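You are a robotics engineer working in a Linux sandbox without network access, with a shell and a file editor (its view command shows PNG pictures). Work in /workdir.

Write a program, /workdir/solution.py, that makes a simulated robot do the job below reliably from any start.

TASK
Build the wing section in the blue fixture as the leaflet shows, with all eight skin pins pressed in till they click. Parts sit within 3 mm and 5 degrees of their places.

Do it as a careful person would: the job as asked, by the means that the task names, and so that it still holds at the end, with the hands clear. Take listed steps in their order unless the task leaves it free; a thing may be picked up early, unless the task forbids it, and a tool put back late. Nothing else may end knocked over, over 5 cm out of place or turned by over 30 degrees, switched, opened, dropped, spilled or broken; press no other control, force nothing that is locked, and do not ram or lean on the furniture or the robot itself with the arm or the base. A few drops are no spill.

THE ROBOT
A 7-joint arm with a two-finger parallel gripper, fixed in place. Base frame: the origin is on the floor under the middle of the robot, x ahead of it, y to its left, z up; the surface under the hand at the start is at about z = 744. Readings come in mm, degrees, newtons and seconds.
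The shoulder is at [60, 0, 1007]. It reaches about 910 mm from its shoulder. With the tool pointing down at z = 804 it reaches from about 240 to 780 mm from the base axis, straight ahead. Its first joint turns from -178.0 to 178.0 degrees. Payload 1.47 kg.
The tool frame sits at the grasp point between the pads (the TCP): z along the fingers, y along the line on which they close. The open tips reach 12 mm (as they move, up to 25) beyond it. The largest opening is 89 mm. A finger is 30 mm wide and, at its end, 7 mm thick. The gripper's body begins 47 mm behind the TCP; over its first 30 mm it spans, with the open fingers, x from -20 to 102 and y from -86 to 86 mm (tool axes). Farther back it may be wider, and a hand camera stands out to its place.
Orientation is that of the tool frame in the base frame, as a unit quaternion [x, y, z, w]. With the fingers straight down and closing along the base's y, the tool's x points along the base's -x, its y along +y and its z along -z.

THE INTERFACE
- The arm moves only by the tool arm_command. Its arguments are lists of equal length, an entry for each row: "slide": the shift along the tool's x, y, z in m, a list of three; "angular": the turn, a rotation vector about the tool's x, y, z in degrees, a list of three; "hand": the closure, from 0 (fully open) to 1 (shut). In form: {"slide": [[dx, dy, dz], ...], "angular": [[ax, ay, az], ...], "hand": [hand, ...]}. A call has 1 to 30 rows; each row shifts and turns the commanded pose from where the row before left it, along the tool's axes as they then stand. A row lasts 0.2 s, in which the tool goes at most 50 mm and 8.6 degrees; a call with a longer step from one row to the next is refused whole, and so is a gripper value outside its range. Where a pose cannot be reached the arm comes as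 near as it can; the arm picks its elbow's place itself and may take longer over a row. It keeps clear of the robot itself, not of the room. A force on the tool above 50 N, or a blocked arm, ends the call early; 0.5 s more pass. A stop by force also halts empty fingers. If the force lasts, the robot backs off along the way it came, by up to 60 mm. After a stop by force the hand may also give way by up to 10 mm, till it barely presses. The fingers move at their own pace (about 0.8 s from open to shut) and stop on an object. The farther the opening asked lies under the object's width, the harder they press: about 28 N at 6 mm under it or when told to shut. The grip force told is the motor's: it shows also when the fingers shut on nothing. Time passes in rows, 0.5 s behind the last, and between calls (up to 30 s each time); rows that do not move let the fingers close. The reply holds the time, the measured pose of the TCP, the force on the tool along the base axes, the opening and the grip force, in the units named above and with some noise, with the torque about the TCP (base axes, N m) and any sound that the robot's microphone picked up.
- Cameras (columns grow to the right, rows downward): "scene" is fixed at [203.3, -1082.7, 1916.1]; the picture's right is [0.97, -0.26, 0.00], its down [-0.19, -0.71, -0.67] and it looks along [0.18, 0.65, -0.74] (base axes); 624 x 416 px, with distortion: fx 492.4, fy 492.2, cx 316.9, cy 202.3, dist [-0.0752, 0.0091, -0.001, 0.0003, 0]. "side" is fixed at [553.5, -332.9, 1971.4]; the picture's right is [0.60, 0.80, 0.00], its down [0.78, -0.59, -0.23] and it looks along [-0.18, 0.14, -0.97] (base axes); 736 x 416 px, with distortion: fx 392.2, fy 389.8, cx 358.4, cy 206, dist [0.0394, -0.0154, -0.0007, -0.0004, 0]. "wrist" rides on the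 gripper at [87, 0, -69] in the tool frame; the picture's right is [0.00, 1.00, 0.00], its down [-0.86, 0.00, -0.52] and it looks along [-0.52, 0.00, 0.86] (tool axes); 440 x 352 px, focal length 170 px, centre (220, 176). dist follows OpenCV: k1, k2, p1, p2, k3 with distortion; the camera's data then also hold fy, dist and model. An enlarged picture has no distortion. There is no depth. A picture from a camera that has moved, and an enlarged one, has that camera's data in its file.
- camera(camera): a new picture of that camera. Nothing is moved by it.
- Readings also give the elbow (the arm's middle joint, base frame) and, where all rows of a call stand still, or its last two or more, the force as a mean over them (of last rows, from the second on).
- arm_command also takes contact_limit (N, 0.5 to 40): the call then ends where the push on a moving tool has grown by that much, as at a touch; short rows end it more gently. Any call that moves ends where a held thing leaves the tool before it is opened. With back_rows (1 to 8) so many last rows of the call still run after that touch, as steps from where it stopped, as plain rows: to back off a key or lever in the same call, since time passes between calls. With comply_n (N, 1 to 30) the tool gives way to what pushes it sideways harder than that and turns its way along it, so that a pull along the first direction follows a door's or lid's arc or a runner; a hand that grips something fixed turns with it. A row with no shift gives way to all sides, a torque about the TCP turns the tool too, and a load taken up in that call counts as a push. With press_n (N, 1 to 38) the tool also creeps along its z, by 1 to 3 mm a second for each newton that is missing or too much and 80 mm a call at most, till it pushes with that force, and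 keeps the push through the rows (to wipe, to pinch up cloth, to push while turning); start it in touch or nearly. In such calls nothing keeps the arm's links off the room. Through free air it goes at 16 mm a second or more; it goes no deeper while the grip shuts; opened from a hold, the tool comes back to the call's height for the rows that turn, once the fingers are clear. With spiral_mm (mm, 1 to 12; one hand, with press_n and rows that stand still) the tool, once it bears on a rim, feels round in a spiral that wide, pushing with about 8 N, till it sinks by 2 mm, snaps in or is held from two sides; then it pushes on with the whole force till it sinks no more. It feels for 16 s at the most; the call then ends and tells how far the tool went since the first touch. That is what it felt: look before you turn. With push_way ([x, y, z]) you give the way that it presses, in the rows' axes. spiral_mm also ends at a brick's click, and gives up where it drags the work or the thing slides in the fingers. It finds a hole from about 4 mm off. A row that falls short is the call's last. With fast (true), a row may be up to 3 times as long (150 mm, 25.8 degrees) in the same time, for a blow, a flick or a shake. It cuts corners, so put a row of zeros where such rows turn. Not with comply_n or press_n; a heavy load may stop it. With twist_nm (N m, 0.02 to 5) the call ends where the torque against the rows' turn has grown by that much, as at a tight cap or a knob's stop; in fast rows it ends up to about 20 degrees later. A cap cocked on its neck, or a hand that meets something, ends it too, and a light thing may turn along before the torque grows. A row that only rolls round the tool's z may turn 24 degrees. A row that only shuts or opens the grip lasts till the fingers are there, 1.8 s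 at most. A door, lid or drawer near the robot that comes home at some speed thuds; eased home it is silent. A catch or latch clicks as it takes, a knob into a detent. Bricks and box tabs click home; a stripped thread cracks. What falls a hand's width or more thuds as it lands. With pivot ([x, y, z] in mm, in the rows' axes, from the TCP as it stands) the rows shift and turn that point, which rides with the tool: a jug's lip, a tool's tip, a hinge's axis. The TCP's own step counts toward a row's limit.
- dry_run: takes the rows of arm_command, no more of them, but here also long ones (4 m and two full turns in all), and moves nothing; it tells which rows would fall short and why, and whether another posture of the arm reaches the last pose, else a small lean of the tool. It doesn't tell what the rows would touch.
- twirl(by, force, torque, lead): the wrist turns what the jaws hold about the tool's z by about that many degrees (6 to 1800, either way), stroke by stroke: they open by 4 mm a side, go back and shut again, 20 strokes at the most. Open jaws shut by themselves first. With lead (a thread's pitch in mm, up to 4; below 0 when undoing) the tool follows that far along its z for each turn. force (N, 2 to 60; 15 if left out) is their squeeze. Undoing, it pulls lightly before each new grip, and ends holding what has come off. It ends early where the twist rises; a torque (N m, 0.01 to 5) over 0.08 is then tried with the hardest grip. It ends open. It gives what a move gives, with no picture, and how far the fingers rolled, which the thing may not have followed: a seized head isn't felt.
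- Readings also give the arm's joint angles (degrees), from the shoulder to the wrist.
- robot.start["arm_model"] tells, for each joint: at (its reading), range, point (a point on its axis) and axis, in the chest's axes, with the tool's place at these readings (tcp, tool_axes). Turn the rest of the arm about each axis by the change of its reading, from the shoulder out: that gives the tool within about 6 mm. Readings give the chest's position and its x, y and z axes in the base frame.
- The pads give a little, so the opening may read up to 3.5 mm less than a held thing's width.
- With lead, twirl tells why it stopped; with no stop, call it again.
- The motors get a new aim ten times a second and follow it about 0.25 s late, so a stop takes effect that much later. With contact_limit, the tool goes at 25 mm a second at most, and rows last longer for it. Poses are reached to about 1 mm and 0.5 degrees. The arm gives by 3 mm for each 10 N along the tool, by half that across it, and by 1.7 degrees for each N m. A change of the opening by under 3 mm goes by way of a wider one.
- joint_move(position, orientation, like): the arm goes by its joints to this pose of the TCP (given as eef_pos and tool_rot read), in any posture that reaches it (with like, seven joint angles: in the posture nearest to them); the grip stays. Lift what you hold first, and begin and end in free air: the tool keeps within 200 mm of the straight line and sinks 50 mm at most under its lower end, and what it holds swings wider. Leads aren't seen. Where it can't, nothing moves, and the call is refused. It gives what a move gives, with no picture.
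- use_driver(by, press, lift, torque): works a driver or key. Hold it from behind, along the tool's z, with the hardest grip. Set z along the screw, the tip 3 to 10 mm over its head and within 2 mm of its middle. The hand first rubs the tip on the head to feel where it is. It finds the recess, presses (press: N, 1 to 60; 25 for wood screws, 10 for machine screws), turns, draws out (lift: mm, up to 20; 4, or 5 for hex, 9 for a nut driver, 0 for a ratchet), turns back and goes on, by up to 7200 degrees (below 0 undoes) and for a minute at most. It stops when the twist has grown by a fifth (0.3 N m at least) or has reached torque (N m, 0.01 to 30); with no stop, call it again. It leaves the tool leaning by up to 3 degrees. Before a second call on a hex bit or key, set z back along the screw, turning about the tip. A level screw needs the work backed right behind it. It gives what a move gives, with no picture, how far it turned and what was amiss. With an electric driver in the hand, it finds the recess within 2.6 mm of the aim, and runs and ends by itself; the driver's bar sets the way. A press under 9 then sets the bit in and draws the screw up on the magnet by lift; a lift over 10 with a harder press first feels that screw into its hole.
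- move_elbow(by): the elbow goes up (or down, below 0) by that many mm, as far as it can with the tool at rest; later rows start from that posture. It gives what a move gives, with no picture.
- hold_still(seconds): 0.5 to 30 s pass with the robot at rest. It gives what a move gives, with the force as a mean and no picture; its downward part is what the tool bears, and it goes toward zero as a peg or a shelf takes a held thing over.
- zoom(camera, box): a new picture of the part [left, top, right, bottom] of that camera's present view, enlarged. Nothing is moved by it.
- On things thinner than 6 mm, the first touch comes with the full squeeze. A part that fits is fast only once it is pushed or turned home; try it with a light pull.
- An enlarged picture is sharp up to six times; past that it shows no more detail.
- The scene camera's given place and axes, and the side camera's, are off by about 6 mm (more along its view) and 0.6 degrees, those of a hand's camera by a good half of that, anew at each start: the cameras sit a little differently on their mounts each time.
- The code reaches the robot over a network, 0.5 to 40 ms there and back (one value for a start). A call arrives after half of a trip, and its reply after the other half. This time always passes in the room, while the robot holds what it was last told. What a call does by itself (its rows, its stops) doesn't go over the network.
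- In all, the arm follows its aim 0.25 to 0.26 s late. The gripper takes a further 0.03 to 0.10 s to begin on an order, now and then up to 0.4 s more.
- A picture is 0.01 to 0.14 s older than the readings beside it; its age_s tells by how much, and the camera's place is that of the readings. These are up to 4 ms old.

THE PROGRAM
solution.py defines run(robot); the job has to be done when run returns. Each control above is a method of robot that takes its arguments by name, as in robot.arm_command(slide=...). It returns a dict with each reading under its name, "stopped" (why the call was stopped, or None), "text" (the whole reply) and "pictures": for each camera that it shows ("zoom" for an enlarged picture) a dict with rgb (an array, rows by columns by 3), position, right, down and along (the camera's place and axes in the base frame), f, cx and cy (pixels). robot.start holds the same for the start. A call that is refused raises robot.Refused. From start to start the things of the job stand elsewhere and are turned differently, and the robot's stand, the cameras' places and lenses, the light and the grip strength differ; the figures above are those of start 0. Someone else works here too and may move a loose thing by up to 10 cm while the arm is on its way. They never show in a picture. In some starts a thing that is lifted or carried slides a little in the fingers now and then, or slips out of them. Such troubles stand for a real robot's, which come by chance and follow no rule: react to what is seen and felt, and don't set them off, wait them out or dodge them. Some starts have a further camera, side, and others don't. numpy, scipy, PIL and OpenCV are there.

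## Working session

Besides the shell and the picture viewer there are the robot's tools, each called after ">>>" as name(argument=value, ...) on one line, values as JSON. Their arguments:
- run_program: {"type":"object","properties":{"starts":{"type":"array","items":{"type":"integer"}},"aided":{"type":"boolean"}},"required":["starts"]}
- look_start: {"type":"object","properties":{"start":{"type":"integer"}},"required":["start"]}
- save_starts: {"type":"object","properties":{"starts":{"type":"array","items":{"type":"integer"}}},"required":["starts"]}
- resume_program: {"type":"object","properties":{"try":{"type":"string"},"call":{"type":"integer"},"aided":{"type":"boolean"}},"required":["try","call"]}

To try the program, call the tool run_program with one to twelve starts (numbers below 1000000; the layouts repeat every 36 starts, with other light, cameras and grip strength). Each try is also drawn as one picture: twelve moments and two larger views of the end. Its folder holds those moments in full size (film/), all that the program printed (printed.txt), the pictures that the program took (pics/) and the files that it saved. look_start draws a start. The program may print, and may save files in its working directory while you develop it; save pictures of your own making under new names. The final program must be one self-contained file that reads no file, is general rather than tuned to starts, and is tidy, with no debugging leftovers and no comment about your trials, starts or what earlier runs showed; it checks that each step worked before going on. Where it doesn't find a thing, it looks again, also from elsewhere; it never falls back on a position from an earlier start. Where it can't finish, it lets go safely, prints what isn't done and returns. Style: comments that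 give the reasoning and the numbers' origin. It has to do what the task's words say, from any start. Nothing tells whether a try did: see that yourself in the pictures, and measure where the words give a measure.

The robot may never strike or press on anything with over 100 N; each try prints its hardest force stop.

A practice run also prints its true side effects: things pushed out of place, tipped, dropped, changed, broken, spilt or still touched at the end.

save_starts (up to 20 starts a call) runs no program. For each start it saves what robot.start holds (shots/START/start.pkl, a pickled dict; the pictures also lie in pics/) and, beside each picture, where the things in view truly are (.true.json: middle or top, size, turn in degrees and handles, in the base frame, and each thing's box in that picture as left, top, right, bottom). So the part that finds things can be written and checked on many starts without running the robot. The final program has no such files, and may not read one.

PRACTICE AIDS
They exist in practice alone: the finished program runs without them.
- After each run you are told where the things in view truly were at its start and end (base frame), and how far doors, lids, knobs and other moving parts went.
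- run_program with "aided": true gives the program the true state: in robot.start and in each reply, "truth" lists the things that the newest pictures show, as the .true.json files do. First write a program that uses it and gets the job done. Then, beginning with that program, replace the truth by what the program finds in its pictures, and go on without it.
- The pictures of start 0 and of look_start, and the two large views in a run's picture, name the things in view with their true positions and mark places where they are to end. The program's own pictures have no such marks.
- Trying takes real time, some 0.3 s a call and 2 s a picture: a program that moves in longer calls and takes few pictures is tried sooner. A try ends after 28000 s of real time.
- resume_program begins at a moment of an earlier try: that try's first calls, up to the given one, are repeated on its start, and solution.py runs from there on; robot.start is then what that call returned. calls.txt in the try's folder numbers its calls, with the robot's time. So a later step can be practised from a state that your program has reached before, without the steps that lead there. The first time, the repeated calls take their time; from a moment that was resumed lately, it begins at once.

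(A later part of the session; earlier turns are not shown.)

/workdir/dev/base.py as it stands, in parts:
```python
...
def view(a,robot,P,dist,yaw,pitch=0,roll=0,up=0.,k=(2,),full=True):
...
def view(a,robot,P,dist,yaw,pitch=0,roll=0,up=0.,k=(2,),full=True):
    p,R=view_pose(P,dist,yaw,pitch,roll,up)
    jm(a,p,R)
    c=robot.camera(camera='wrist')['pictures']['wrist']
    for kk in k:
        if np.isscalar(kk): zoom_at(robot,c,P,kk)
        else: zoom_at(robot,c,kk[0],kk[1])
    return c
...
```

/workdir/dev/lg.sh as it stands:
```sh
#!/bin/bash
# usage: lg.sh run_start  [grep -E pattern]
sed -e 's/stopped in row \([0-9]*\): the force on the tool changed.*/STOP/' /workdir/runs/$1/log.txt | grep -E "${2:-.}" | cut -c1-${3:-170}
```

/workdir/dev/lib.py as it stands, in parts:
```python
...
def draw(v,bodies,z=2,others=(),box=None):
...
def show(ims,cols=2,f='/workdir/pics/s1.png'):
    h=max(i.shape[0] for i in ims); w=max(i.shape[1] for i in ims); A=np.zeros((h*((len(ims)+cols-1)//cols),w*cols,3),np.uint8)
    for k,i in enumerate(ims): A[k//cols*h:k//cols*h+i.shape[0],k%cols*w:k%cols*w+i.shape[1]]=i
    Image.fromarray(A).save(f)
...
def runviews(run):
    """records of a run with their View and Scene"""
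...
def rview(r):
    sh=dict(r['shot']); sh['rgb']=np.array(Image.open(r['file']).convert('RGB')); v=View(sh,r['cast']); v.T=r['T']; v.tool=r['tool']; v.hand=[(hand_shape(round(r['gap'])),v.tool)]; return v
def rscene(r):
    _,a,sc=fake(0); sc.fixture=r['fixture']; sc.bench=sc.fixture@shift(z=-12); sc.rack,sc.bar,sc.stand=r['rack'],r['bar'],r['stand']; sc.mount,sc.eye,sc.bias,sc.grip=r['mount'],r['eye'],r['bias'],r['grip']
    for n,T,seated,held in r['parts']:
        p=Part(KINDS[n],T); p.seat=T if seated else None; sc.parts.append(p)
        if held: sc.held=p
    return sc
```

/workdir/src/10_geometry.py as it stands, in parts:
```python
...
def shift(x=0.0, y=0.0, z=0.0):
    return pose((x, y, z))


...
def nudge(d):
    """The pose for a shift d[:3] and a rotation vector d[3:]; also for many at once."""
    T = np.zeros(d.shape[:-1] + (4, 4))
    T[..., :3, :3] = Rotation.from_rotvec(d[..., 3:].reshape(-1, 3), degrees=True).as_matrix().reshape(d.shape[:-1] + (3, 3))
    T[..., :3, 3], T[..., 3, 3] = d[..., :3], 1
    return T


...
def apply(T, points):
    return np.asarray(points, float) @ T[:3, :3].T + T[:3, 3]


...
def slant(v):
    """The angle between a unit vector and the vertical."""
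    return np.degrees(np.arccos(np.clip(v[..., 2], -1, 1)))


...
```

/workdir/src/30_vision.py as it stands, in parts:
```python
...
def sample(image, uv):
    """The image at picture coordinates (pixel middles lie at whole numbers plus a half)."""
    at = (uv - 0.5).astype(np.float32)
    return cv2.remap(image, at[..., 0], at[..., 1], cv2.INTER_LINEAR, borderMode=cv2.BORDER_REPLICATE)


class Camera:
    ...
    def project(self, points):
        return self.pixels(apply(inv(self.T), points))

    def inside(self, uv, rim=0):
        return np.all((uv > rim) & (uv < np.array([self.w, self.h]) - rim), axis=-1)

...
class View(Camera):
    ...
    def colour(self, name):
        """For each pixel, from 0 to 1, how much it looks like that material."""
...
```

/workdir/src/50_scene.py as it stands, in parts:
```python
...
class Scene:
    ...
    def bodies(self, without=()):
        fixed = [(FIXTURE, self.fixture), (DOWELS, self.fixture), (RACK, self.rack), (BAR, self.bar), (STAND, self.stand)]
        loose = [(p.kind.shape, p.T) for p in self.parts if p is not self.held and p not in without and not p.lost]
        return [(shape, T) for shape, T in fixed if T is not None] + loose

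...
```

>>> run_program(starts=[128,129,130,131,132,133,134,136,137,138,139,140], aided=true)

```text
start 128: the program ran to its end; ended at 541 s after 408 calls; force stops 0; side effects: none; picture: runs/039_start128/film.png
truly, at the start (base frame, mm): wing rib middle [452.0, 388.0, 773.0], turned -90.0 degrees; wing rib middle [452.0, 354.0, 773.0], turned -90.0 degrees; wing rib middle [452.0, 320.0, 773.0], turned -90.0 degrees; wing rib middle [452.0, 286.0, 773.0], turned -90.0 degrees; wing rib middle [453.0, 252.0, 773.0], turned -90.0 degrees; wing spar middle [304.0, 15.0, 758.0], turned -84.0 degrees; stringer middle [588.0, 558.0, 746.0], turned 14.0 degrees; wing spar middle [456.0, -144.0, 758.0], turned 173.0 degrees; stringer middle [536.0, 436.0, 746.0], turned -7.0 degrees; skin panel middle [475.0, -284.0, 754.0], turned 175.0 degrees; skin pin middle [324.0, -402.0, 771.0], turned 0.0 degrees; skin pin middle [360.0, -402.0, 771.0], turned 0.0 degrees; skin pin middle [396.0, -402.0, 771.0], turned 0.0 degrees; skin pin middle [432.0, -402.0, 771.0], turned 0.0 degrees; skin pin middle [468.0, -402.0, 771.0], turned 0.0 degrees; skin pin middle [504.0, -402.0, 771.0], turned 0.0 degrees
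truly, at the end (base frame, mm): wing rib middle [462.0, 151.0, 777.0], turned -90.0 degrees; wing rib middle [462.0, 103.0, 777.0], turned -90.0 degrees; wing rib middle [463.0, 55.0, 777.0], turned -90.0 degrees; wing rib middle [463.0, 7.0, 777.0], turned -90.0 degrees; wing rib middle [463.0, -41.0, 777.0], turned -90.0 degrees; wing spar middle [390.0, 55.0, 784.0], turned 90.0 degrees; stringer middle [430.0, 55.0, 796.0], turned -90.0 degrees; wing spar middle [510.0, 55.0, 784.0], turned -90.0 degrees; stringer middle [470.0, 55.0, 796.0], turned 90.0 degrees; skin panel middle [450.0, 55.0, 817.0], turned -90.0 degrees; skin pin middle [390.0, -17.0, 817.0], turned 45.0 degrees; skin pin middle [510.0, -17.0, 817.0], turned 45.0 degrees; skin pin middle [390.0, 79.0, 817.0], turned 45.0 degrees; skin pin middle [390.0, 127.0, 817.0], turned 45.0 degrees; skin pin middle [510.0, 127.0, 817.0], turned 45.0 degrees; skin pin middle [510.0, 79.0, 817.0], turned 45.0 degrees
The wing section is built and all eight pins are home.

start 129: the program ran to its end; ended at 622 s after 476 calls; force stops 0; side effects: none; picture: runs/039_start129/film.png
truly, at the start (base frame, mm): wing rib middle [223.0, 559.0, 773.0], turned -45.0 degrees; wing rib middle [247.0, 535.0, 773.0], turned -45.0 degrees; wing rib middle [271.0, 511.0, 773.0], turned -45.0 degrees; wing rib middle [295.0, 487.0, 773.0], turned -45.0 degrees; wing rib middle [319.0, 463.0, 773.0], turned -45.0 degrees; wing spar middle [586.0, 202.0, 758.0], turned 45.0 degrees; stringer middle [160.0, 601.0, 746.0], turned 47.0 degrees; wing spar middle [600.0, 146.0, 758.0], turned 40.0 degrees; stringer middle [116.0, 653.0, 746.0], turned -138.0 degrees; skin panel middle [728.0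, 103.0, 754.0], turned 50.0 degrees; skin pin middle [690.0, -91.0, 771.0], turned 45.0 degrees; skin pin middle [716.0, -65.0, 771.0], turned 45.0 degrees; skin pin middle [741.0, -40.0, 771.0], turned 45.0 degrees; skin pin middle [767.0, -14.0, 771.0], turned 45.0 degrees; skin pin middle [792.0, 11.0, 771.0], turned 45.0 degrees; skin pin middle [817.0, 37.0, 771.0], turned 45.0 degrees
truly, at the end (base frame, mm): wing rib middle [397.0, 398.0, 777.0], turned -45.0 degrees; wing rib middle [431.0, 364.0, 777.0], turned -45.0 degrees; wing rib middle [465.0, 330.0, 777.0], turned -45.0 degrees; wing rib middle [499.0, 296.0, 777.0], turned -45.0 degrees; wing rib middle [533.0, 262.0, 777.0], turned -45.0 degrees; wing spar middle [414.0, 279.0, 784.0], turned -45.0 degrees; stringer middle [442.0, 308.0, 796.0], turned -45.0 degrees; wing spar middle [499.0, 364.0, 784.0], turned -45.0 degrees; stringer middle [470.0, 336.0, 796.0], turned -45.0 degrees; skin panel middle [456.0, 321.0, 817.0], turned -45.0 degrees; skin pin middle [482.0, 381.0, 817.0], turned 90.0 degrees; skin pin middle [363.0, 330.0, 817.0], turned 45.0 degrees; skin pin middle [448.0, 415.0, 817.0], turned 45.0 degrees; skin pin middle [516.0, 347.0, 817.0], turned 89.0 degrees; skin pin middle [397.0, 296.0, 817.0], turned 44.0 degrees; skin pin middle [431.0, 262.0, 817.0], turned 90.0 degrees
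Trying again: the stringer won't go into its place
The wing section is built and all eight pins are home.

start 130: the program ran to its end; ended at 657 s after 507 calls; force stops 0; side effects: none; picture: runs/039_start130/film.png
truly, at the start (base frame, mm): wing rib middle [402.0, 338.0, 773.0], turned -90.0 degrees; wing rib middle [402.0, 304.0, 773.0], turned -90.0 degrees; wing rib middle [402.0, 270.0, 773.0], turned -90.0 degrees; wing rib middle [402.0, 236.0, 773.0], turned -90.0 degrees; wing rib middle [402.0, 202.0, 773.0], turned -90.0 degrees; wing spar middle [367.0, -200.0, 758.0], turned -4.0 degrees; stringer middle [461.0, 388.0, 746.0], turned 5.0 degrees; wing spar middle [596.0, -508.0, 758.0], turned 177.0 degrees; stringer middle [435.0, 476.0, 746.0], turned 24.0 degrees; skin panel middle [445.0, -323.0, 754.0], turned -173.0 degrees; skin pin middle [274.0, -452.0, 771.0], turned 0.0 degrees; skin pin middle [310.0, -452.0, 771.0], turned 0.0 degrees; skin pin middle [346.0, -452.0, 771.0], turned 0.0 degrees; skin pin middle [382.0, -452.0, 771.0], turned 0.0 degrees; skin pin middle [418.0, -452.0, 771.0], turned 0.0 degrees; skin pin middle [454.0, -452.0, 771.0], turned 0.0 degrees
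truly, at the end (base frame, mm): wing rib middle [412.0, 101.0, 777.0], turned -90.0 degrees; wing rib middle [412.0, 53.0, 777.0], turned -90.0 degrees; wing rib middle [412.0, 5.0, 777.0], turned -90.0 degrees; wing rib middle [412.0, -43.0, 777.0], turned -90.0 degrees; wing rib middle [412.0, -91.0, 777.0], turned -90.0 degrees; wing spar middle [460.0, 5.0, 784.0], turned 90.0 degrees; stringer middle [380.0, 4.0, 796.0], turned 90.0 degrees; wing spar middle [340.0, 5.0, 784.0], turned 90.0 degrees; stringer middle [419.0, 4.0, 796.0], turned 90.0 degrees; skin panel middle [400.0, 5.0, 817.0], turned -90.0 degrees; skin pin middle [340.0, -67.0, 817.0], turned 45.0 degrees; skin pin middle [460.0, -67.0, 817.0], turned -165.0 degrees; skin pin middle [340.0, -19.0, 817.0], turned 45.0 degrees; skin pin middle [460.0, -19.0, 817.0], turned 45.0 degrees; skin pin middle [340.0, 29.0, 817.0], turned 46.0 degrees; skin pin middle [460.0, 29.0, 817.0], turned 45.0 degrees
Trying again: the pin slipped out of the fingers
The wing section is built and all eight pins are home.

start 131: the program ran to its end; ended at 571 s after 439 calls; force stops 0; side effects: none; picture: runs/039_start131/film.png
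truly, at the start (base frame, mm): wing rib middle [452.0, 288.0, 773.0], turned -90.0 degrees; wing rib middle [452.0, 254.0, 773.0], turned -90.0 degrees; wing rib middle [452.0, 220.0, 773.0], turned -90.0 degrees; wing rib middle [452.0, 186.0, 773.0], turned -90.0 degrees; wing rib middle [452.0, 152.0, 773.0], turned -90.0 degrees; wing spar middle [461.0, -211.0, 758.0], turned 1.0 degrees; stringer middle [601.0, 352.0, 746.0], turned -180.0 degrees; wing spar middle [486.0, -253.0, 758.0], turned 5.0 degrees; stringer middle [430.0, 431.0, 746.0], turned -169.0 degrees; skin panel middle [553.0, -389.0, 754.0], turned -174.0 degrees; skin pin middle [324.0, -502.0, 771.0], turned 0.0 degrees; skin pin middle [360.0, -502.0, 771.0], turned 0.0 degrees; skin pin middle [396.0, -502.0, 771.0], turned 0.0 degrees; skin pin middle [432.0, -502.0, 771.0], turned 0.0 degrees; skin pin middle [468.0, -502.0, 771.0], turned 0.0 degrees; skin pin middle [504.0, -502.0, 771.0], turned 0.0 degrees
truly, at the end (base frame, mm): wing rib middle [463.0, 51.0, 777.0], turned -90.0 degrees; wing rib middle [462.0, 3.0, 777.0], turned -90.0 degrees; wing rib middle [462.0, -45.0, 777.0], turned -90.0 degrees; wing rib middle [462.0, -93.0, 777.0], turned -90.0 degrees; wing rib middle [462.0, -141.0, 777.0], turned -90.0 degrees; wing spar middle [390.0, -45.0, 784.0], turned -90.0 degrees; stringer middle [430.0, -46.0, 796.0], turned 90.0 degrees; wing spar middle [510.0, -45.0, 784.0], turned -90.0 degrees; stringer middle [470.0, -45.0, 796.0], turned 90.0 degrees; skin panel middle [450.0, -45.0, 817.0], turned 90.0 degrees; skin pin middle [510.0, -117.0, 817.0], turned 45.0 degrees; skin pin middle [390.0, -69.0, 817.0], turned 45.0 degrees; skin pin middle [510.0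, -69.0, 817.0], turned 45.0 degrees; skin pin middle [390.0, -21.0, 817.0], turned 45.0 degrees; skin pin middle [510.0, -21.0, 817.0], turned 45.0 degrees; skin pin middle [390.0, 27.0, 817.0], turned 45.0 degrees
Trying again: the fingers shut to 0.0 mm, not on the stringer
The wing section is built and all eight pins are home.

start 132: the program ran to its end; ended at 532 s after 408 calls; force stops 0; side effects: none; picture: runs/039_start132/film.png
truly, at the start (base frame, mm): wing rib middle [452.0, 288.0, 773.0], turned -90.0 degrees; wing rib middle [452.0, 254.0, 773.0], turned -90.0 degrees; wing rib middle [452.0, 220.0, 773.0], turned -90.0 degrees; wing rib middle [452.0, 186.0, 773.0], turned -90.0 degrees; wing rib middle [452.0, 152.0, 773.0], turned -90.0 degrees; wing spar middle [468.0, -243.0, 758.0], turned -2.0 degrees; stringer middle [551.0, 338.0, 746.0], turned 9.0 degrees; wing spar middle [450.0, -279.0, 758.0], turned 0.0 degrees; stringer middle [446.0, 413.0, 746.0], turned 6.0 degrees; skin panel middle [452.0, -392.0, 754.0], turned 3.0 degrees; skin pin middle [324.0, -502.0, 771.0], turned 0.0 degrees; skin pin middle [360.0, -502.0, 771.0], turned 0.0 degrees; skin pin middle [396.0, -502.0, 771.0], turned 0.0 degrees; skin pin middle [432.0, -502.0, 771.0], turned 0.0 degrees; skin pin middle [468.0, -502.0, 771.0], turned 0.0 degrees; skin pin middle [504.0, -502.0, 771.0], turned 0.0 degrees
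truly, at the end (base frame, mm): wing rib middle [463.0, 51.0, 777.0], turned -90.0 degrees; wing rib middle [463.0, 3.0, 777.0], turned -90.0 degrees; wing rib middle [463.0, -45.0, 777.0], turned -90.0 degrees; wing rib middle [463.0, -93.0, 777.0], turned -90.0 degrees; wing rib middle [463.0, -141.0, 777.0], turned -90.0 degrees; wing spar middle [390.0, -45.0, 784.0], turned -90.0 degrees; stringer middle [471.0, -44.0, 796.0], turned -90.0 degrees; wing spar middle [510.0, -45.0, 784.0], turned 90.0 degrees; stringer middle [431.0, -44.0, 796.0], turned -90.0 degrees; skin panel middle [450.0, -45.0, 817.0], turned -90.0 degrees; skin pin middle [510.0, -117.0, 816.0], turned 45.0 degrees; skin pin middle [390.0, -69.0, 817.0], turned 45.0 degrees; skin pin middle [510.0, -69.0, 817.0], turned 45.0 degrees; skin pin middle [390.0, -21.0, 817.0], turned 45.0 degrees; skin pin middle [510.0, -21.0, 817.0], turned 45.0 degrees; skin pin middle [390.0, 27.0, 817.0], turned 45.0 degrees
The wing section is built and all eight pins are home.

start 133: the program ran to its end; ended at 534 s after 411 calls; force stops 0; side effects: none; picture: runs/039_start133/film.png
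truly, at the start (base frame, mm): wing rib middle [187.0, 594.0, 773.0], turned -45.0 degrees; wing rib middle [211.0, 570.0, 773.0], turned -45.0 degrees; wing rib middle [235.0, 546.0, 773.0], turned -45.0 degrees; wing rib middle [259.0, 522.0, 773.0], turned -45.0 degrees; wing rib middle [283.0, 498.0, 773.0], turned -45.0 degrees; wing spar middle [540.0, 217.0, 758.0], turned 42.0 degrees; stringer middle [376.0, 619.0, 746.0], turned 133.0 degrees; wing spar middle [528.0, 152.0, 758.0], turned -134.0 degrees; stringer middle [121.0, 673.0, 746.0], turned 59.0 degrees; skin panel middle [731.0, 190.0, 754.0], turned 38.0 degrees; skin pin middle [655.0, -55.0, 771.0], turned 45.0 degrees; skin pin middle [680.0, -30.0, 771.0], turned 45.0 degrees; skin pin middle [706.0, -4.0, 771.0], turned 45.0 degrees; skin pin middle [731.0, 21.0, 771.0], turned 45.0 degrees; skin pin middle [757.0, 47.0, 771.0], turned 45.0 degrees; skin pin middle [782.0, 72.0, 771.0], turned 45.0 degrees
truly, at the end (base frame, mm): wing rib middle [362.0, 434.0, 777.0], turned -45.0 degrees; wing rib middle [396.0, 400.0, 777.0], turned -45.0 degrees; wing rib middle [430.0, 366.0, 777.0], turned -45.0 degrees; wing rib middle [464.0, 332.0, 777.0], turned -45.0 degrees; wing rib middle [498.0, 298.0, 777.0], turned -45.0 degrees; wing spar middle [379.0, 315.0, 784.0], turned -45.0 degrees; stringer middle [407.0, 343.0, 796.0], turned 135.0 degrees; wing spar middle [463.0, 400.0, 784.0], turned 135.0 degrees; stringer middle [436.0, 371.0, 796.0], turned -45.0 degrees; skin panel middle [421.0, 357.0, 817.0], turned -45.0 degrees; skin pin middle [362.0, 332.0, 817.0], turned 90.0 degrees; skin pin middle [446.0, 417.0, 817.0], turned 44.0 degrees; skin pin middle [328.0, 365.0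, 817.0], turned 46.0 degrees; skin pin middle [412.0, 450.0, 817.0], turned 45.0 degrees; skin pin middle [396.0, 298.0, 817.0], turned 90.0 degrees; skin pin middle [480.0, 383.0, 817.0], turned 46.0 degrees
The wing section is built and all eight pins are home.

start 134: the program ran to its end; ended at 532 s after 409 calls; force stops 0; side effects: none; picture: runs/039_start134/film.png
truly, at the start (base frame, mm): wing rib middle [452.0, 338.0, 773.0], turned -90.0 degrees; wing rib middle [452.0, 304.0, 773.0], turned -90.0 degrees; wing rib middle [452.0, 270.0, 773.0], turned -90.0 degrees; wing rib middle [452.0, 236.0, 773.0], turned -90.0 degrees; wing rib middle [452.0, 202.0, 773.0], turned -90.0 degrees; wing spar middle [402.0, -171.0, 758.0], turned 8.0 degrees; stringer middle [437.0, 389.0, 746.0], turned 173.0 degrees; wing spar middle [437.0, -219.0, 758.0], turned 0.0 degrees; stringer middle [518.0, 449.0, 746.0], turned -7.0 degrees; skin panel middle [493.0, -336.0, 754.0], turned -4.0 degrees; skin pin middle [324.0, -452.0, 771.0], turned 0.0 degrees; skin pin middle [360.0, -452.0, 771.0], turned 0.0 degrees; skin pin middle [396.0, -452.0, 771.0], turned 0.0 degrees; skin pin middle [432.0, -452.0, 771.0], turned 0.0 degrees; skin pin middle [468.0, -452.0, 771.0], turned 0.0 degrees; skin pin middle [504.0, -452.0, 771.0], turned 0.0 degrees
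truly, at the end (base frame, mm): wing rib middle [463.0, 101.0, 777.0], turned -90.0 degrees; wing rib middle [462.0, 53.0, 777.0], turned -90.0 degrees; wing rib middle [462.0, 5.0, 777.0], turned -90.0 degrees; wing rib middle [462.0, -43.0, 777.0], turned -90.0 degrees; wing rib middle [462.0, -91.0, 777.0], turned -90.0 degrees; wing spar middle [390.0, 5.0, 784.0], turned -90.0 degrees; stringer middle [430.0, 5.0, 796.0], turned -90.0 degrees; wing spar middle [510.0, 5.0, 784.0], turned 90.0 degrees; stringer middle [470.0, 5.0, 796.0], turned 90.0 degrees; skin panel middle [450.0, 5.0, 817.0], turned 90.0 degrees; skin pin middle [390.0, -67.0, 817.0], turned 45.0 degrees; skin pin middle [510.0, -67.0, 817.0], turned 45.0 degrees; skin pin middle [390.0, -19.0, 817.0], turned 45.0 degrees; skin pin middle [510.0, -19.0, 817.0], turned 45.0 degrees; skin pin middle [510.0, 29.0, 817.0], turned 45.0 degrees; skin pin middle [510.0, 77.0, 817.0], turned 45.0 degrees
The wing section is built and all eight pins are home.

start 136: the program ran to its end; ended at 536 s after 408 calls; force stops 0; side effects: none; picture: runs/039_start136/film.png
truly, at the start (base frame, mm): wing rib middle [452.0, 388.0, 773.0], turned -90.0 degrees; wing rib middle [452.0, 354.0, 773.0], turned -90.0 degrees; wing rib middle [452.0, 320.0, 773.0], turned -90.0 degrees; wing rib middle [452.0, 286.0, 773.0], turned -90.0 degrees; wing rib middle [452.0, 252.0, 773.0], turned -90.0 degrees; wing spar middle [473.0, -123.0, 758.0], turned 9.0 degrees; stringer middle [539.0, 454.0, 746.0], turned -17.0 degrees; wing spar middle [681.0, -328.0, 758.0], turned -67.0 degrees; stringer middle [511.0, 547.0, 746.0], turned 8.0 degrees; skin panel middle [426.0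, -259.0, 754.0], turned 8.0 degrees; skin pin middle [324.0, -402.0, 771.0], turned 0.0 degrees; skin pin middle [360.0, -402.0, 771.0], turned 0.0 degrees; skin pin middle [396.0, -402.0, 771.0], turned 0.0 degrees; skin pin middle [432.0, -402.0, 771.0], turned 0.0 degrees; skin pin middle [468.0, -402.0, 771.0], turned 0.0 degrees; skin pin middle [504.0, -402.0, 771.0], turned 0.0 degrees
truly, at the end (base frame, mm): wing rib middle [462.0, 151.0, 777.0], turned -90.0 degrees; wing rib middle [462.0, 103.0, 777.0], turned -90.0 degrees; wing rib middle [462.0, 55.0, 777.0], turned -90.0 degrees; wing rib middle [462.0, 7.0, 777.0], turned -90.0 degrees; wing rib middle [462.0, -41.0, 777.0], turned -90.0 degrees; wing spar middle [390.0, 55.0, 784.0], turned 90.0 degrees; stringer middle [469.0, 56.0, 796.0], turned 90.0 degrees; wing spar middle [510.0, 55.0, 784.0], turned -90.0 degrees; stringer middle [430.0, 55.0, 796.0], turned -90.0 degrees; skin panel middle [450.0, 55.0, 817.0], turned 90.0 degrees; skin pin middle [390.0, -17.0, 817.0], turned 45.0 degrees; skin pin middle [510.0, -17.0, 817.0], turned 44.0 degrees; skin pin middle [510.0, 31.0, 817.0], turned 45.0 degrees; skin pin middle [389.0, 127.0, 817.0], turned 45.0 degrees; skin pin middle [509.0, 127.0, 817.0], turned 45.0 degrees; skin pin middle [510.0, 79.0, 817.0], turned 45.0 degrees
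The wing section is built and all eight pins are home.

start 137: the program ran to its end; ended at 546 s after 408 calls; force stops 0; side effects: none; picture: runs/039_start137/film.png
truly, at the start (base frame, mm): wing rib middle [152.0, 559.0, 773.0], turned -45.0 degrees; wing rib middle [176.0, 535.0, 773.0], turned -45.0 degrees; wing rib middle [200.0, 511.0, 773.0], turned -45.0 degrees; wing rib middle [224.0, 487.0, 773.0], turned -45.0 degrees; wing rib middle [248.0, 463.0, 773.0], turned -45.0 degrees; wing spar middle [270.0, 240.0, 758.0], turned -56.0 degrees; stringer middle [90.0, 568.0, 746.0], turned 51.0 degrees; wing spar middle [517.0, 177.0, 758.0], turned 51.0 degrees; stringer middle [107.0, 700.0, 746.0], turned 53.0 degrees; skin panel middle [689.0, 132.0, 754.0], turned 44.0 degrees; skin pin middle [619.0, -91.0, 771.0], turned 45.0 degrees; skin pin middle [645.0, -65.0, 771.0], turned 45.0 degrees; skin pin middle [670.0, -40.0, 771.0], turned 45.0 degrees; skin pin middle [696.0, -14.0, 771.0], turned 45.0 degrees; skin pin middle [721.0, 11.0, 771.0], turned 45.0 degrees; skin pin middle [747.0, 37.0, 771.0], turned 45.0 degrees
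truly, at the end (base frame, mm): wing rib middle [326.0, 399.0, 777.0], turned -45.0 degrees; wing rib middle [360.0, 365.0, 777.0], turned -45.0 degrees; wing rib middle [394.0, 331.0, 777.0], turned -45.0 degrees; wing rib middle [428.0, 296.0, 777.0], turned -45.0 degrees; wing rib middle [462.0, 263.0, 777.0], turned -45.0 degrees; wing spar middle [428.0, 364.0, 784.0], turned -45.0 degrees; stringer middle [400.0, 336.0, 796.0], turned -45.0 degrees; wing spar middle [343.0, 280.0, 784.0], turned 135.0 degrees; stringer middle [372.0, 308.0, 796.0], turned 135.0 degrees; skin panel middle [386.0, 321.0, 817.0], turned -45.0 degrees; skin pin middle [360.0, 263.0, 817.0], turned 90.0 degrees; skin pin middle [445.0, 347.0, 816.0], turned 45.0 degrees; skin pin middle [326.0, 296.0, 817.0], turned 44.0 degrees; skin pin middle [411.0, 381.0, 816.0], turned 45.0 degrees; skin pin middle [292.0, 330.0, 817.0], turned 45.0 degrees; skin pin middle [377.0, 415.0, 817.0], turned 45.0 degrees
The wing section is built and all eight pins are home.

start 138: the program ran to its end; ended at 543 s after 405 calls; force stops 0; side effects: none; picture: runs/039_start138/film.png
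truly, at the start (base frame, mm): wing rib middle [187.0, 594.0, 773.0], turned -45.0 degrees; wing rib middle [211.0, 570.0, 773.0], turned -45.0 degrees; wing rib middle [235.0, 546.0, 773.0], turned -45.0 degrees; wing rib middle [259.0, 522.0, 773.0], turned -45.0 degrees; wing rib middle [283.0, 498.0, 773.0], turned -45.0 degrees; wing spar middle [558.0, 251.0, 758.0], turned 38.0 degrees; stringer middle [190.0, 676.0, 746.0], turned 38.0 degrees; wing spar middle [632.0, 223.0, 758.0], turned 55.0 degrees; stringer middle [60.0, 699.0, 746.0], turned 65.0 degrees; skin panel middle [713.0, 136.0, 754.0], turned 46.0 degrees; skin pin middle [655.0, -55.0, 771.0], turned 45.0 degrees; skin pin middle [680.0, -30.0, 771.0], turned 45.0 degrees; skin pin middle [706.0, -4.0, 771.0], turned 45.0 degrees; skin pin middle [731.0, 21.0, 771.0], turned 45.0 degrees; skin pin middle [757.0, 47.0, 771.0], turned 45.0 degrees; skin pin middle [782.0, 72.0, 771.0], turned 45.0 degrees
truly, at the end (base frame, mm): wing rib middle [362.0, 434.0, 777.0], turned -45.0 degrees; wing rib middle [396.0, 400.0, 777.0], turned -45.0 degrees; wing rib middle [430.0, 366.0, 777.0], turned -45.0 degrees; wing rib middle [464.0, 332.0, 777.0], turned -45.0 degrees; wing rib middle [498.0, 298.0, 777.0], turned -45.0 degrees; wing spar middle [378.0, 315.0, 784.0], turned -45.0 degrees; stringer middle [435.0, 371.0, 796.0], turned 135.0 degrees; wing spar middle [463.0, 400.0, 784.0], turned -45.0 degrees; stringer middle [407.0, 343.0, 796.0], turned 135.0 degrees; skin panel middle [421.0, 357.0, 817.0], turned -45.0 degrees; skin pin middle [362.0, 332.0, 817.0], turned 90.0 degrees; skin pin middle [446.0, 417.0, 817.0], turned 45.0 degrees; skin pin middle [328.0, 366.0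, 817.0], turned 44.0 degrees; skin pin middle [413.0, 451.0, 817.0], turned 46.0 degrees; skin pin middle [480.0, 383.0, 817.0], turned 90.0 degrees; skin pin middle [396.0, 298.0, 817.0], turned 90.0 degrees
The wing section is built and all eight pins are home.

start 139: the program ran to its end; ended at 548 s after 408 calls; force stops 0; side effects: none; picture: runs/039_start139/film.png
truly, at the start (base frame, mm): wing rib middle [402.0, 388.0, 773.0], turned -90.0 degrees; wing rib middle [402.0, 354.0, 773.0], turned -90.0 degrees; wing rib middle [402.0, 320.0, 773.0], turned -90.0 degrees; wing rib middle [402.0, 286.0, 773.0], turned -90.0 degrees; wing rib middle [402.0, 252.0, 773.0], turned -90.0 degrees; wing spar middle [388.0, -142.0, 758.0], turned 177.0 degrees; stringer middle [427.0, 429.0, 746.0], turned -5.0 degrees; wing spar middle [252.0, 16.0, 758.0], turned -94.0 degrees; stringer middle [411.0, 535.0, 746.0], turned 6.0 degrees; skin panel middle [420.0, -286.0, 754.0], turned 1.0 degrees; skin pin middle [274.0, -402.0, 771.0], turned 0.0 degrees; skin pin middle [310.0, -402.0, 771.0], turned 0.0 degrees; skin pin middle [346.0, -402.0, 771.0], turned 0.0 degrees; skin pin middle [382.0, -402.0, 771.0], turned 0.0 degrees; skin pin middle [418.0, -402.0, 771.0], turned 0.0 degrees; skin pin middle [454.0, -402.0, 771.0], turned 0.0 degrees
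truly, at the end (base frame, mm): wing rib middle [412.0, 151.0, 777.0], turned -90.0 degrees; wing rib middle [412.0, 103.0, 777.0], turned -90.0 degrees; wing rib middle [412.0, 55.0, 777.0], turned -90.0 degrees; wing rib middle [413.0, 7.0, 777.0], turned -90.0 degrees; wing rib middle [413.0, -41.0, 777.0], turned -90.0 degrees; wing spar middle [460.0, 55.0, 784.0], turned -90.0 degrees; stringer middle [380.0, 56.0, 796.0], turned -90.0 degrees; wing spar middle [340.0, 55.0, 784.0], turned 90.0 degrees; stringer middle [420.0, 54.0, 796.0], turned 90.0 degrees; skin panel middle [400.0, 55.0, 817.0], turned 90.0 degrees; skin pin middle [341.0, -17.0, 817.0], turned 45.0 degrees; skin pin middle [460.0, -17.0, 817.0], turned 45.0 degrees; skin pin middle [341.0, 31.0, 817.0], turned 45.0 degrees; skin pin middle [460.0, 31.0, 817.0], turned 45.0 degrees; skin pin middle [460.0, 79.0, 817.0], turned 46.0 degrees; skin pin middle [460.0, 127.0, 817.0], turned 45.0 degrees
The wing section is built and all eight pins are home.

start 140: the program ran to its end; ended at 538 s after 414 calls; force stops 0; side effects: none; picture: runs/039_start140/film.png
truly, at the start (base frame, mm): wing rib middle [452.0, 388.0, 773.0], turned -90.0 degrees; wing rib middle [452.0, 354.0, 773.0], turned -90.0 degrees; wing rib middle [452.0, 320.0, 773.0], turned -90.0 degrees; wing rib middle [452.0, 286.0, 773.0], turned -90.0 degrees; wing rib middle [452.0, 252.0, 773.0], turned -90.0 degrees; wing spar middle [437.0, -146.0, 758.0], turned -2.0 degrees; stringer middle [507.0, 462.0, 746.0], turned 11.0 degrees; wing spar middle [450.0, -179.0, 758.0], turned 0.0 degrees; stringer middle [434.0, 522.0, 746.0], turned -3.0 degrees; skin panel middle [512.0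, -282.0, 754.0], turned -178.0 degrees; skin pin middle [324.0, -402.0, 771.0], turned 0.0 degrees; skin pin middle [360.0, -402.0, 771.0], turned 0.0 degrees; skin pin middle [396.0, -402.0, 771.0], turned 0.0 degrees; skin pin middle [432.0, -402.0, 771.0], turned 0.0 degrees; skin pin middle [468.0, -402.0, 771.0], turned 0.0 degrees; skin pin middle [504.0, -402.0, 771.0], turned 0.0 degrees
truly, at the end (base frame, mm): wing rib middle [463.0, 151.0, 777.0], turned -90.0 degrees; wing rib middle [463.0, 103.0, 777.0], turned -90.0 degrees; wing rib middle [463.0, 55.0, 777.0], turned -90.0 degrees; wing rib middle [463.0, 7.0, 777.0], turned -90.0 degrees; wing rib middle [462.0, -41.0, 777.0], turned -90.0 degrees; wing spar middle [510.0, 55.0, 784.0], turned -90.0 degrees; stringer middle [470.0, 56.0, 796.0], turned 90.0 degrees; wing spar middle [390.0, 56.0, 784.0], turned 90.0 degrees; stringer middle [430.0, 55.0, 796.0], turned 90.0 degrees; skin panel middle [450.0, 55.0, 817.0], turned -90.0 degrees; skin pin middle [390.0, -16.0, 817.0], turned 45.0 degrees; skin pin middle [510.0, -17.0, 816.0], turned 45.0 degrees; skin pin middle [510.0, 31.0, 817.0], turned 45.0 degrees; skin pin middle [390.0, 128.0, 817.0], turned 45.0 degrees; skin pin middle [510.0, 127.0, 817.0], turned 45.0 degrees; skin pin middle [510.0, 79.0, 817.0], turned 45.0 degrees
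The wing section is built and all eight pins are home.
```

```bash
cd /workdir; dev/lg.sh 039_start129 . 170 | awk '/plan stringer/{f=1} /plan skin/{f=0} f' | grep -v blob | head -90
```

```text
206.0 plan stringer -12. 408. -6  grip 24. 0. 21  z 0. -0. -1  w 12 roll 0 slant 0 open 26 cost 0.40
209.5 hover stringer -0.44 -0.37 -0.03 -0. -0.01 0.08 0.98
209.5  truth-est 0.47 -0.54 -0.31 47.00 0
214.8 grasped 11.90 -0.3 -0.3 -0.2 -1.3 0. -0.07 0. -0.18 -0. 
214.8 hold 0. -0.25 0.03 -0. -0.06 -0.05 0.73
214.8  truth-est 8.96 66.95 -0.43 -138.00 0
219.3 hold -0. -0.08 0.02 -0. -0.03 0.04 0.75
219.3  truth-est 83.01 -0.83 0.22 -45.00 0
223.2  scanned 6.76 0.13 1.86 -0. 7.51 -0.01 0.74 0.83
223.2 hold 6.77 0.06 1.75 -0. 7.73 -0.03 0.83
223.2  truth-est 76.04 -0.01 0.02 -45.00 5
223.2 in 0, 0 7.43 0.74 -3.18 0.02 -8.18 0.06 short 0 -0.1 0.9 0.2 True
224.6 hold 0.01 -0.01 0.09 0. -0.37 0.02 0.81
224.6  truth-est 75.61 -0.14 0.01 -45.00 5
227.1  scanned 2.04 0.01 0.56 -0. 2.35 -0.03 0.77 0.84
227.1 hold 1.97 -0.02 0.38 -0. 2.13 -0.02 0.84
227.1  truth-est 74.05 -0.58 0.2 -45.00 0
227.1 in 0, 0 2.37 0.39 7.79 0.07 -2.85 0.23 short 6.76 -0.1 0.4 2.4 False
228.5 hold 0.02 -0.03 0.11 -0. -0.49 -0. 0.77
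228.5  truth-est 74.05 -0.06 1.66 -45.00 1
230.8  scanned 41.77 -0.04 -7.92 -0.01 0.86 -0.04 0.74 0.88
230.8 hold 41.7 0.07 -8.32 0.01 1.18 0.06 0.88
230.8  truth-est 31.87 -0.47 1.77 -45.00 0
230.8 in 1.5, 0 44.54 0.52 8.78 0.18 -2.01 0.12 short 5.60 -1.4 1.1 2.5 False
232.3 hold 0.03 -0.06 0.07 0.01 -0.19 0.04 0.88
232.3  truth-est 31.72 -0.24 1.26 -45.00 1
236.2  scanned -1.86 -0.01 -2. -0. -0.49 -0.01 0.81 0.87
236.2 hold -1.91 -0.06 -2.2 0.01 -0.06 0.04 0.87
236.2  truth-est 32.71 -0.38 0.87 -45.00 0
236.2 in -1.5, 0 -2.33 -0.19 9.51 -0.11 -0.5 -0.13 short 5.54 -0.7 0.5 1.7 False
237.6 hold -0.01 0.03 -0.06 -0. 0.14 -0.03 0.83
237.6  truth-est 33.09 0.1 0.57 -45.00 0
239.7 hold -0.11 -0.02 -0.23 0. -0.21 0.01 0.85
239.7  truth-est 33.31 -0.6 0.43 -45.00 0
239.7 in 0, 1.5 -0.12 1.35 10.05 -0.14 -0.32 0.04 short 7.80 0.5 -0.2 2. False
240.9 hold -0.01 0.01 -0.05 -0.01 0.1 -0.04 0.86
240.9  truth-est 33.69 -0.11 1.04 -45.00 0
243.0 hold 0.07 0.01 0.09 0. 0.27 -0. 0.87
243.0  truth-est 33.74 -0.37 1.28 -45.00 0
243.0 in 0, -1.5 0.17 -0.93 10.09 0.02 -0.5 -0.08 short 8.14 1.7 -0.1 2.4 False
244.2 hold -0. -0.01 -0.02 -0. 0.02 -0.01 0.84
244.2  truth-est 33.28 0.08 0.65 -45.00 0
244.2 SETBACK the stringer won't go into its place
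247.9 hold -0. 0.03 -0.02 0.01 0.01 0.04 0.75
247.9  truth-est 33.8 -0.17 0.72 47.00 0
254.1 hold 0.01 -0.02 0.01 -0. -0.09 -0.02 0.77
254.1  truth-est 32.93 -0.73 1.33 47.00 0
254.1 in 0, 0 0.05 0.16 2.53 0.05 0.24 -0.03 short 1.68 -0.8 -0.5 -0.7 False
270.6  flat 0.90 0.90 0.03 -0.02 1. 
282.9  flat 0.94 0.94 0. -0. 1  
282.9 hunt stringer 20.62 408.8 -6. 0. -0. 1  0.94
282.9  truth-est 0.24 0.74 -0.33 47.00 0
282.9 plan stringer -7. 475. -6  grip 24. 0. 21  z 0. -0. -1  w 12 roll 0 slant 0 open 26 cost 0.44
286.7 hover stringer 0.24 -0.86 -0.06 -0. -0.01 -0.03 0.97
286.7  truth-est 0.27 0.32 -0.11 -138.00 0
292.1 grasped 11.60 0.2 0. -0.6 0.51 0. 0.14 -0. -0.15 0. 
292.1 hold 0.11 -0.33 0.01 -0. 0.01 -0.1 0.97
292.1  truth-est 0.16 0.1 -0.1 -138.00 0
298.0 hold 0.23 -0.03 -0.02 -0. 0.02 0.1 0.89
298.0  truth-est -0.41 -0.58 -0.43 -45.00 0
301.7 hold 0.09 -0.06 0.03 -0. -0.18 -0.03 0.97
301.7  truth-est -0.32 -0.43 -0.13 -45.00 0
301.7 in 0, 0 -0.34 -0.31 -0.21 -0.14 0.32 -0.1 short 0 -2.2 -2.7 4.3 False
308.4 seated stringer -0.26 -0.19 0.57 -0.55 -0.49 0.06 0.90
308.4  truth-est -0.41 -0.55 -0.9 -45.00 0
308.4 plan stringer 21. 409. -6  grip 24. -0. 21  z 0. 0. -1  w 12 roll 0 slant 0 open 26 cost 2.39
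313.1 hover stringer -0.1 0.29 0. 0. 0. 0.01 0.99
313.1  truth-est 0.35 0.45 -0.34 47.00 0
318.4 grasped 11.90 1. 0. -0.2 0.17 0. 0.46 -0. -0.14 -0. 
318.4 hold -0.02 -0.3 -0. -0. -0.22 -0.04 0.94
318.4  truth-est 0.37 0.41 -0.51 48.00 0
323.0 hold 0.01 -0.07 0.07 -0. -0.09 0.02 0.92
323.0  truth-est 0.28 0.57 0.27 -45.00 0
327.0 hold 0.01 0.02 0.07 0. -0.13 0.05 1.00
327.0  truth-est 0.28 -0.21 -0. -45.00 0
327.0 in 0, 0 -0.27 -0.23 -0.33 0.22 -0.22 0.24 short 0 -0.1 0.4 0. True
333.3 seated stringer 0.14 -0.02 1.03 -0.16 0.15 0.09 0.86
333.3  truth-est -0.12 -0.42 -1.37 -45.00 0
334.6 seated stringer 0.05 -0.19 0.52 -0.23 -0.15 -0.08 0.83
334.6  truth-est -0.72 -0.55 -0.86 -45.00 0
335.8 seated stringer 0.32 0.11 0.39 -0.28 -0.01 0.14 0.87
335.8  truth-est -0.31 -0.54 -0.72 -45.00 0
```

```bash
cd /workdir; export OMP_NUM_THREADS=1 OPENBLAS_NUM_THREADS=1; cat > dev/zb.py <<'E'
exec(open('dev/lib.py').read())
ims=[]; run=sys.argv[1]; R=runviews(run)
for t in map(float,sys.argv[2:]):
    r=min(R,key=lambda r:abs(r['t']-t)); v=rview(r); sc=rscene(r); print(t,v.f)
    if sc.held: ims.append(draw(v,[(sc.held.kind.shape,v.tool@sc.grip)],1,sc.bodies([sc.held])))
    else: ims.append(v.rgb.astype(np.uint8))
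show(ims,4)
E
python3 dev/zb.py 039_start129 209.5 214.8 219.3 223.2 227.1 230.8 236.2 247.9
```

```text
209.5 261.9
214.8 181.2
219.3 181.2
223.2 181.2
227.1 194.7
230.8 198.3
236.2 208.2
247.9 205.9
```

View /workdir/pics/s1.png

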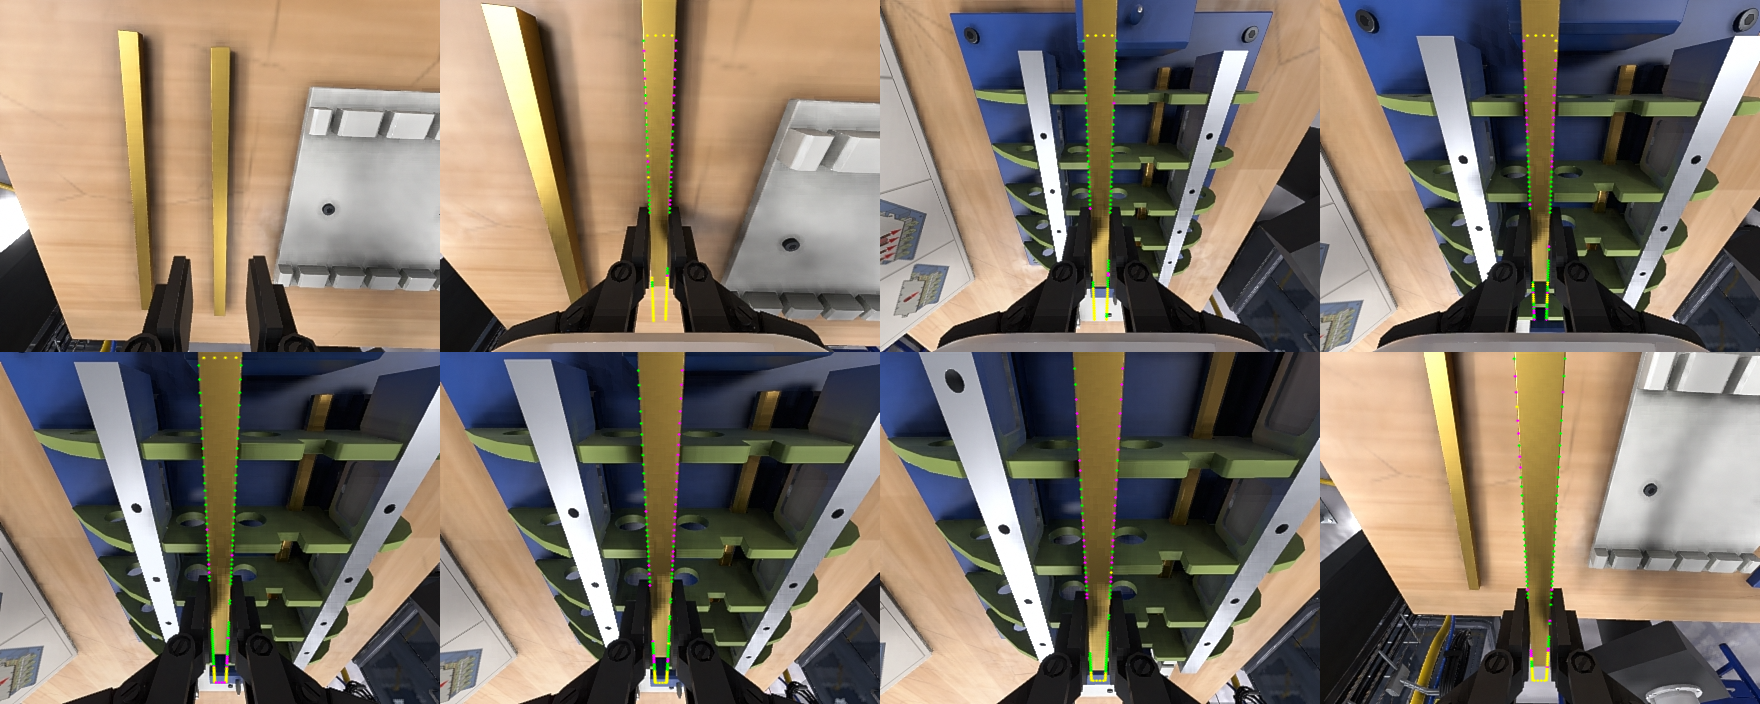

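```bash
cd /workdir; export OMP_NUM_THREADS=1 OPENBLAS_NUM_THREADS=1; cat > dev/zc.py <<'E'
exec(open('dev/lib.py').read())
import os
CEN={'spar':(0,0,18),'stringer':(0,0,0)}
def takes(run):
    L=[l.split() for l in open(f'runs/{run}/log.txt')]; H={}; g=False
    for i,l in enumerate(L[:-1]):
        if l[1]=='grasped': g=True
        if l[1]=='hold':
            if g and L[i+1][1]=='truth-est': H[float(l[0])]=(np.array(l[2:8],float),float(l[8]),np.array(L[i+1][2:5],float))
            g=False
    for r in runviews(run):
        t=round(r['t'],1); held=[p for p in r['parts'] if p[3]]
        if t in H and held and held[0][0] in CEN:
            v=rview(r); sc=rscene(r); d,score,err=H[t]; pads,before=v.tool@shift(z=18),v.tool@sc.grip
            yield t,v,sc,pads@nudge(d)@inv(pads)@before,before,err,score
def end_step(view,kind,T,d=3):
    end=max((-122,122),key=lambda x:(inv(view.tool)@T@(x,0,kind.top,1))[0])
    uv=view.project(apply(T,[[(end-np.sign(end)*k,y,kind.top) for y in (-3,0,3)] for k in (d,-d)]))
    if not view.inside(uv,1).all(): return None
    a,b=sample(view.smooth,uv).mean(1); return norm(a-b)
if __name__=='__main__':
  out=[]
  for run in sorted(os.path.basename(d) for b in ('020','025','028','029','030','031','032','037','038','039') for d in glob.glob(f'runs/{b}_*')):
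    for t,v,sc,T,before,err,score in takes(run):
        kind=sc.held.kind; up=slant(T[:3,2])<20
        s=np.sign((inv(v.tool)@T)[0,0])
        out.append((run,t,kind.name,up,norm(err),end_step(v,kind,T),[end_step(v,kind,T@shift(-s*k)) for k in (10,20,35,50,70)],score))
  pickle.dump(out,open('dev/ends.pkl','wb'))
  for k in CEN:
    o=[x for x in out if x[2]==k]; good=[x for x in o if x[4]<4 and x[5] is not None]
    print(k,len(o),'end in view',len(good),'lowest',[(round(x[5]),x[0],x[1],x[3]) for x in sorted(good,key=lambda x:x[5])[:8]])
    print('  wrong',[(x[0],x[1],round(x[4]),x[5],x[7]) for x in o if x[4]>=4])
    print('  simulated',np.percentile([y for x in good for y in x[6] if y is not None],(50,75,90,95,99)))
E
python3 dev/zc.py
```

```text
spar 190 end in view 163 lowest [(4, '032_start414', 206.2, np.False_), (12, '032_start414', 243.8, np.False_), (13, '032_start405', 258.0, np.False_), (18, '031_start373', 294.8, np.False_), (24, '032_start396', 267.2, np.False_), (25, '031_start365', 247.1, np.False_), (27, '031_start365', 415.8, np.False_), (33, '032_start403', 283.0, np.False_)]
  wrong [('031_start379', 202.9, 97, np.float32(16.253632), 0.86)]
  simulated [16.48 26.43 37.71 45.44 79.58]
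stringer 106 end in view 81 lowest [(20, '039_start138', 249.6, np.True_), (34, '039_start139', 259.0, np.True_), (35, '039_start136', 241.9, np.True_), (35, '020_start194', 251.2, np.True_), (36, '039_start140', 253.7, np.True_), (36, '039_start129', 292.1, np.True_), (37, '039_start140', 220.0, np.True_), (37, '025_start199', 235.5, np.True_)]
  wrong [('025_start226', 239.1, 8, np.float32(28.65706), 0.83), ('025_start226', 280.6, 6, None, 1.0), ('030_start336', 375.2, 10, np.float32(86.031555), 0.94), ('030_start336', 420.8, 6, None, 0.91), ('030_start343', 328.8, 6, np.float32(21.8606), 0.9), ('037_start63', 211.3, 18, np.float32(93.52691), 0.92), ('037_start63', 270.6, 11, None, 0.97), ('039_start129', 214.8, 68, np.float32(4.820546), 0.73)]
  simulated [12.87 17.81 22.35 24.61 31.9 ]
```

```bash
cd /workdir; export OMP_NUM_THREADS=1 OPENBLAS_NUM_THREADS=1; cat > dev/zd.py <<'E'
exec(open('dev/zc.py').read().split("if __name__")[0])
def end2(view,kind,T,d=2):
    end=max((-122,122),key=lambda x:(inv(view.tool)@T@(x,0,kind.top,1))[0])
    uv=view.project(apply(T,[[(end-np.sign(end)*k,y,kind.top) for y in (-4,0,4)] for k in (d,-d)]))
    if not view.inside(uv,1).all(): return None
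    a,b=np.median(sample(view.smooth,uv),1); return float(norm(a-b)),float(np.median(sample(view.colour(kind.colour),uv)[1]))
out=[]
for run in sorted(os.path.basename(d) for b in ('020','025','028','029','030','031','032','037','038','039') for d in glob.glob(f'runs/{b}_*')):
    for t,v,sc,T,before,err,score in takes(run):
        kind=sc.held.kind; s=np.sign((inv(v.tool)@T)[0,0])
        if slant(T[:3,2])<20: out.append((run,t,kind.name,norm(err),end2(v,kind,T),[end2(v,kind,T@shift(-s*k)) for k in (10,20,35,50,70)],score))
for k in CEN:
    o=[x for x in out if x[2]==k]; good=[x for x in o if x[3]<4 and x[4] is not None]
    print(k,len(o),'end in view',len(good),'lowest',[(np.round(x[4],1),x[0],x[1]) for x in sorted(good,key=lambda x:x[4][0])[:6]])
    print('  coloured',[(np.round(x[4],1),x[0],x[1]) for x in sorted(good,key=lambda x:x[4][0]) if x[4][1]>.4][:8])
    print('  wrong',[(x[0],x[1],round(x[3]),x[4]) for x in o if x[3]>=4])
    S=np.array([y for x in good for y in x[5] if y is not None]); print('  simulated',np.percentile(S[:,0],(50,75,90,95,99)),np.mean(S[:,1]>.5),np.mean((S[:,1]>.5)&(S[:,0]<25)))
E
python3 dev/zd.py
```

```text
spar 157 end in view 148 lowest [(array([39.2,  0. ]), '030_start343', 277.9), (array([41.4,  0. ]), '031_start366', 326.1), (array([41.8,  0. ]), '031_start374', 336.5), (array([42.5,  0. ]), '032_start414', 317.3), (array([47.1,  0. ]), '032_start396', 394.4), (array([50.,  0.]), '031_start379', 429.8)]
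  coloured [(array([246.3,   1. ]), '031_start366', 389.7), (array([246.4,   1. ]), '030_start338', 211.0)]
  wrong []
  simulated [11.01 18.56 26.08 31.43 45.28] 1.0 0.8932432432432432
stringer 106 end in view 81 lowest [(array([20.5,  0. ]), '039_start138', 249.6), (array([26.7,  1. ]), '025_start221', 242.6), (array([32.2,  0. ]), '039_start139', 259.0), (array([35.1,  0. ]), '039_start136', 241.9), (array([35.5,  0. ]), '020_start194', 251.2), (array([36.7,  0. ]), '039_start137', 245.3)]
  coloured [(array([26.7,  1. ]), '025_start221', 242.6), (array([44.7,  1. ]), '025_start221', 199.6), (array([74.5,  1. ]), '039_start128', 243.7)]
  wrong [('025_start226', 239.1, 8, (100.75391387939453, 1.0)), ('025_start226', 280.6, 6, None), ('030_start336', 375.2, 10, (90.9699935913086, 0.0)), ('030_start336', 420.8, 6, None), ('030_start343', 328.8, 6, (27.465669631958008, 0.0)), ('037_start63', 211.3, 18, (96.68212127685547, 0.0)), ('037_start63', 270.6, 11, None), ('039_start129', 214.8, 68, (1.3283741474151611, 1.0))]
  simulated [ 8.63 12.47 15.82 17.59 21.48] 1.0 0.9925925925925926
```

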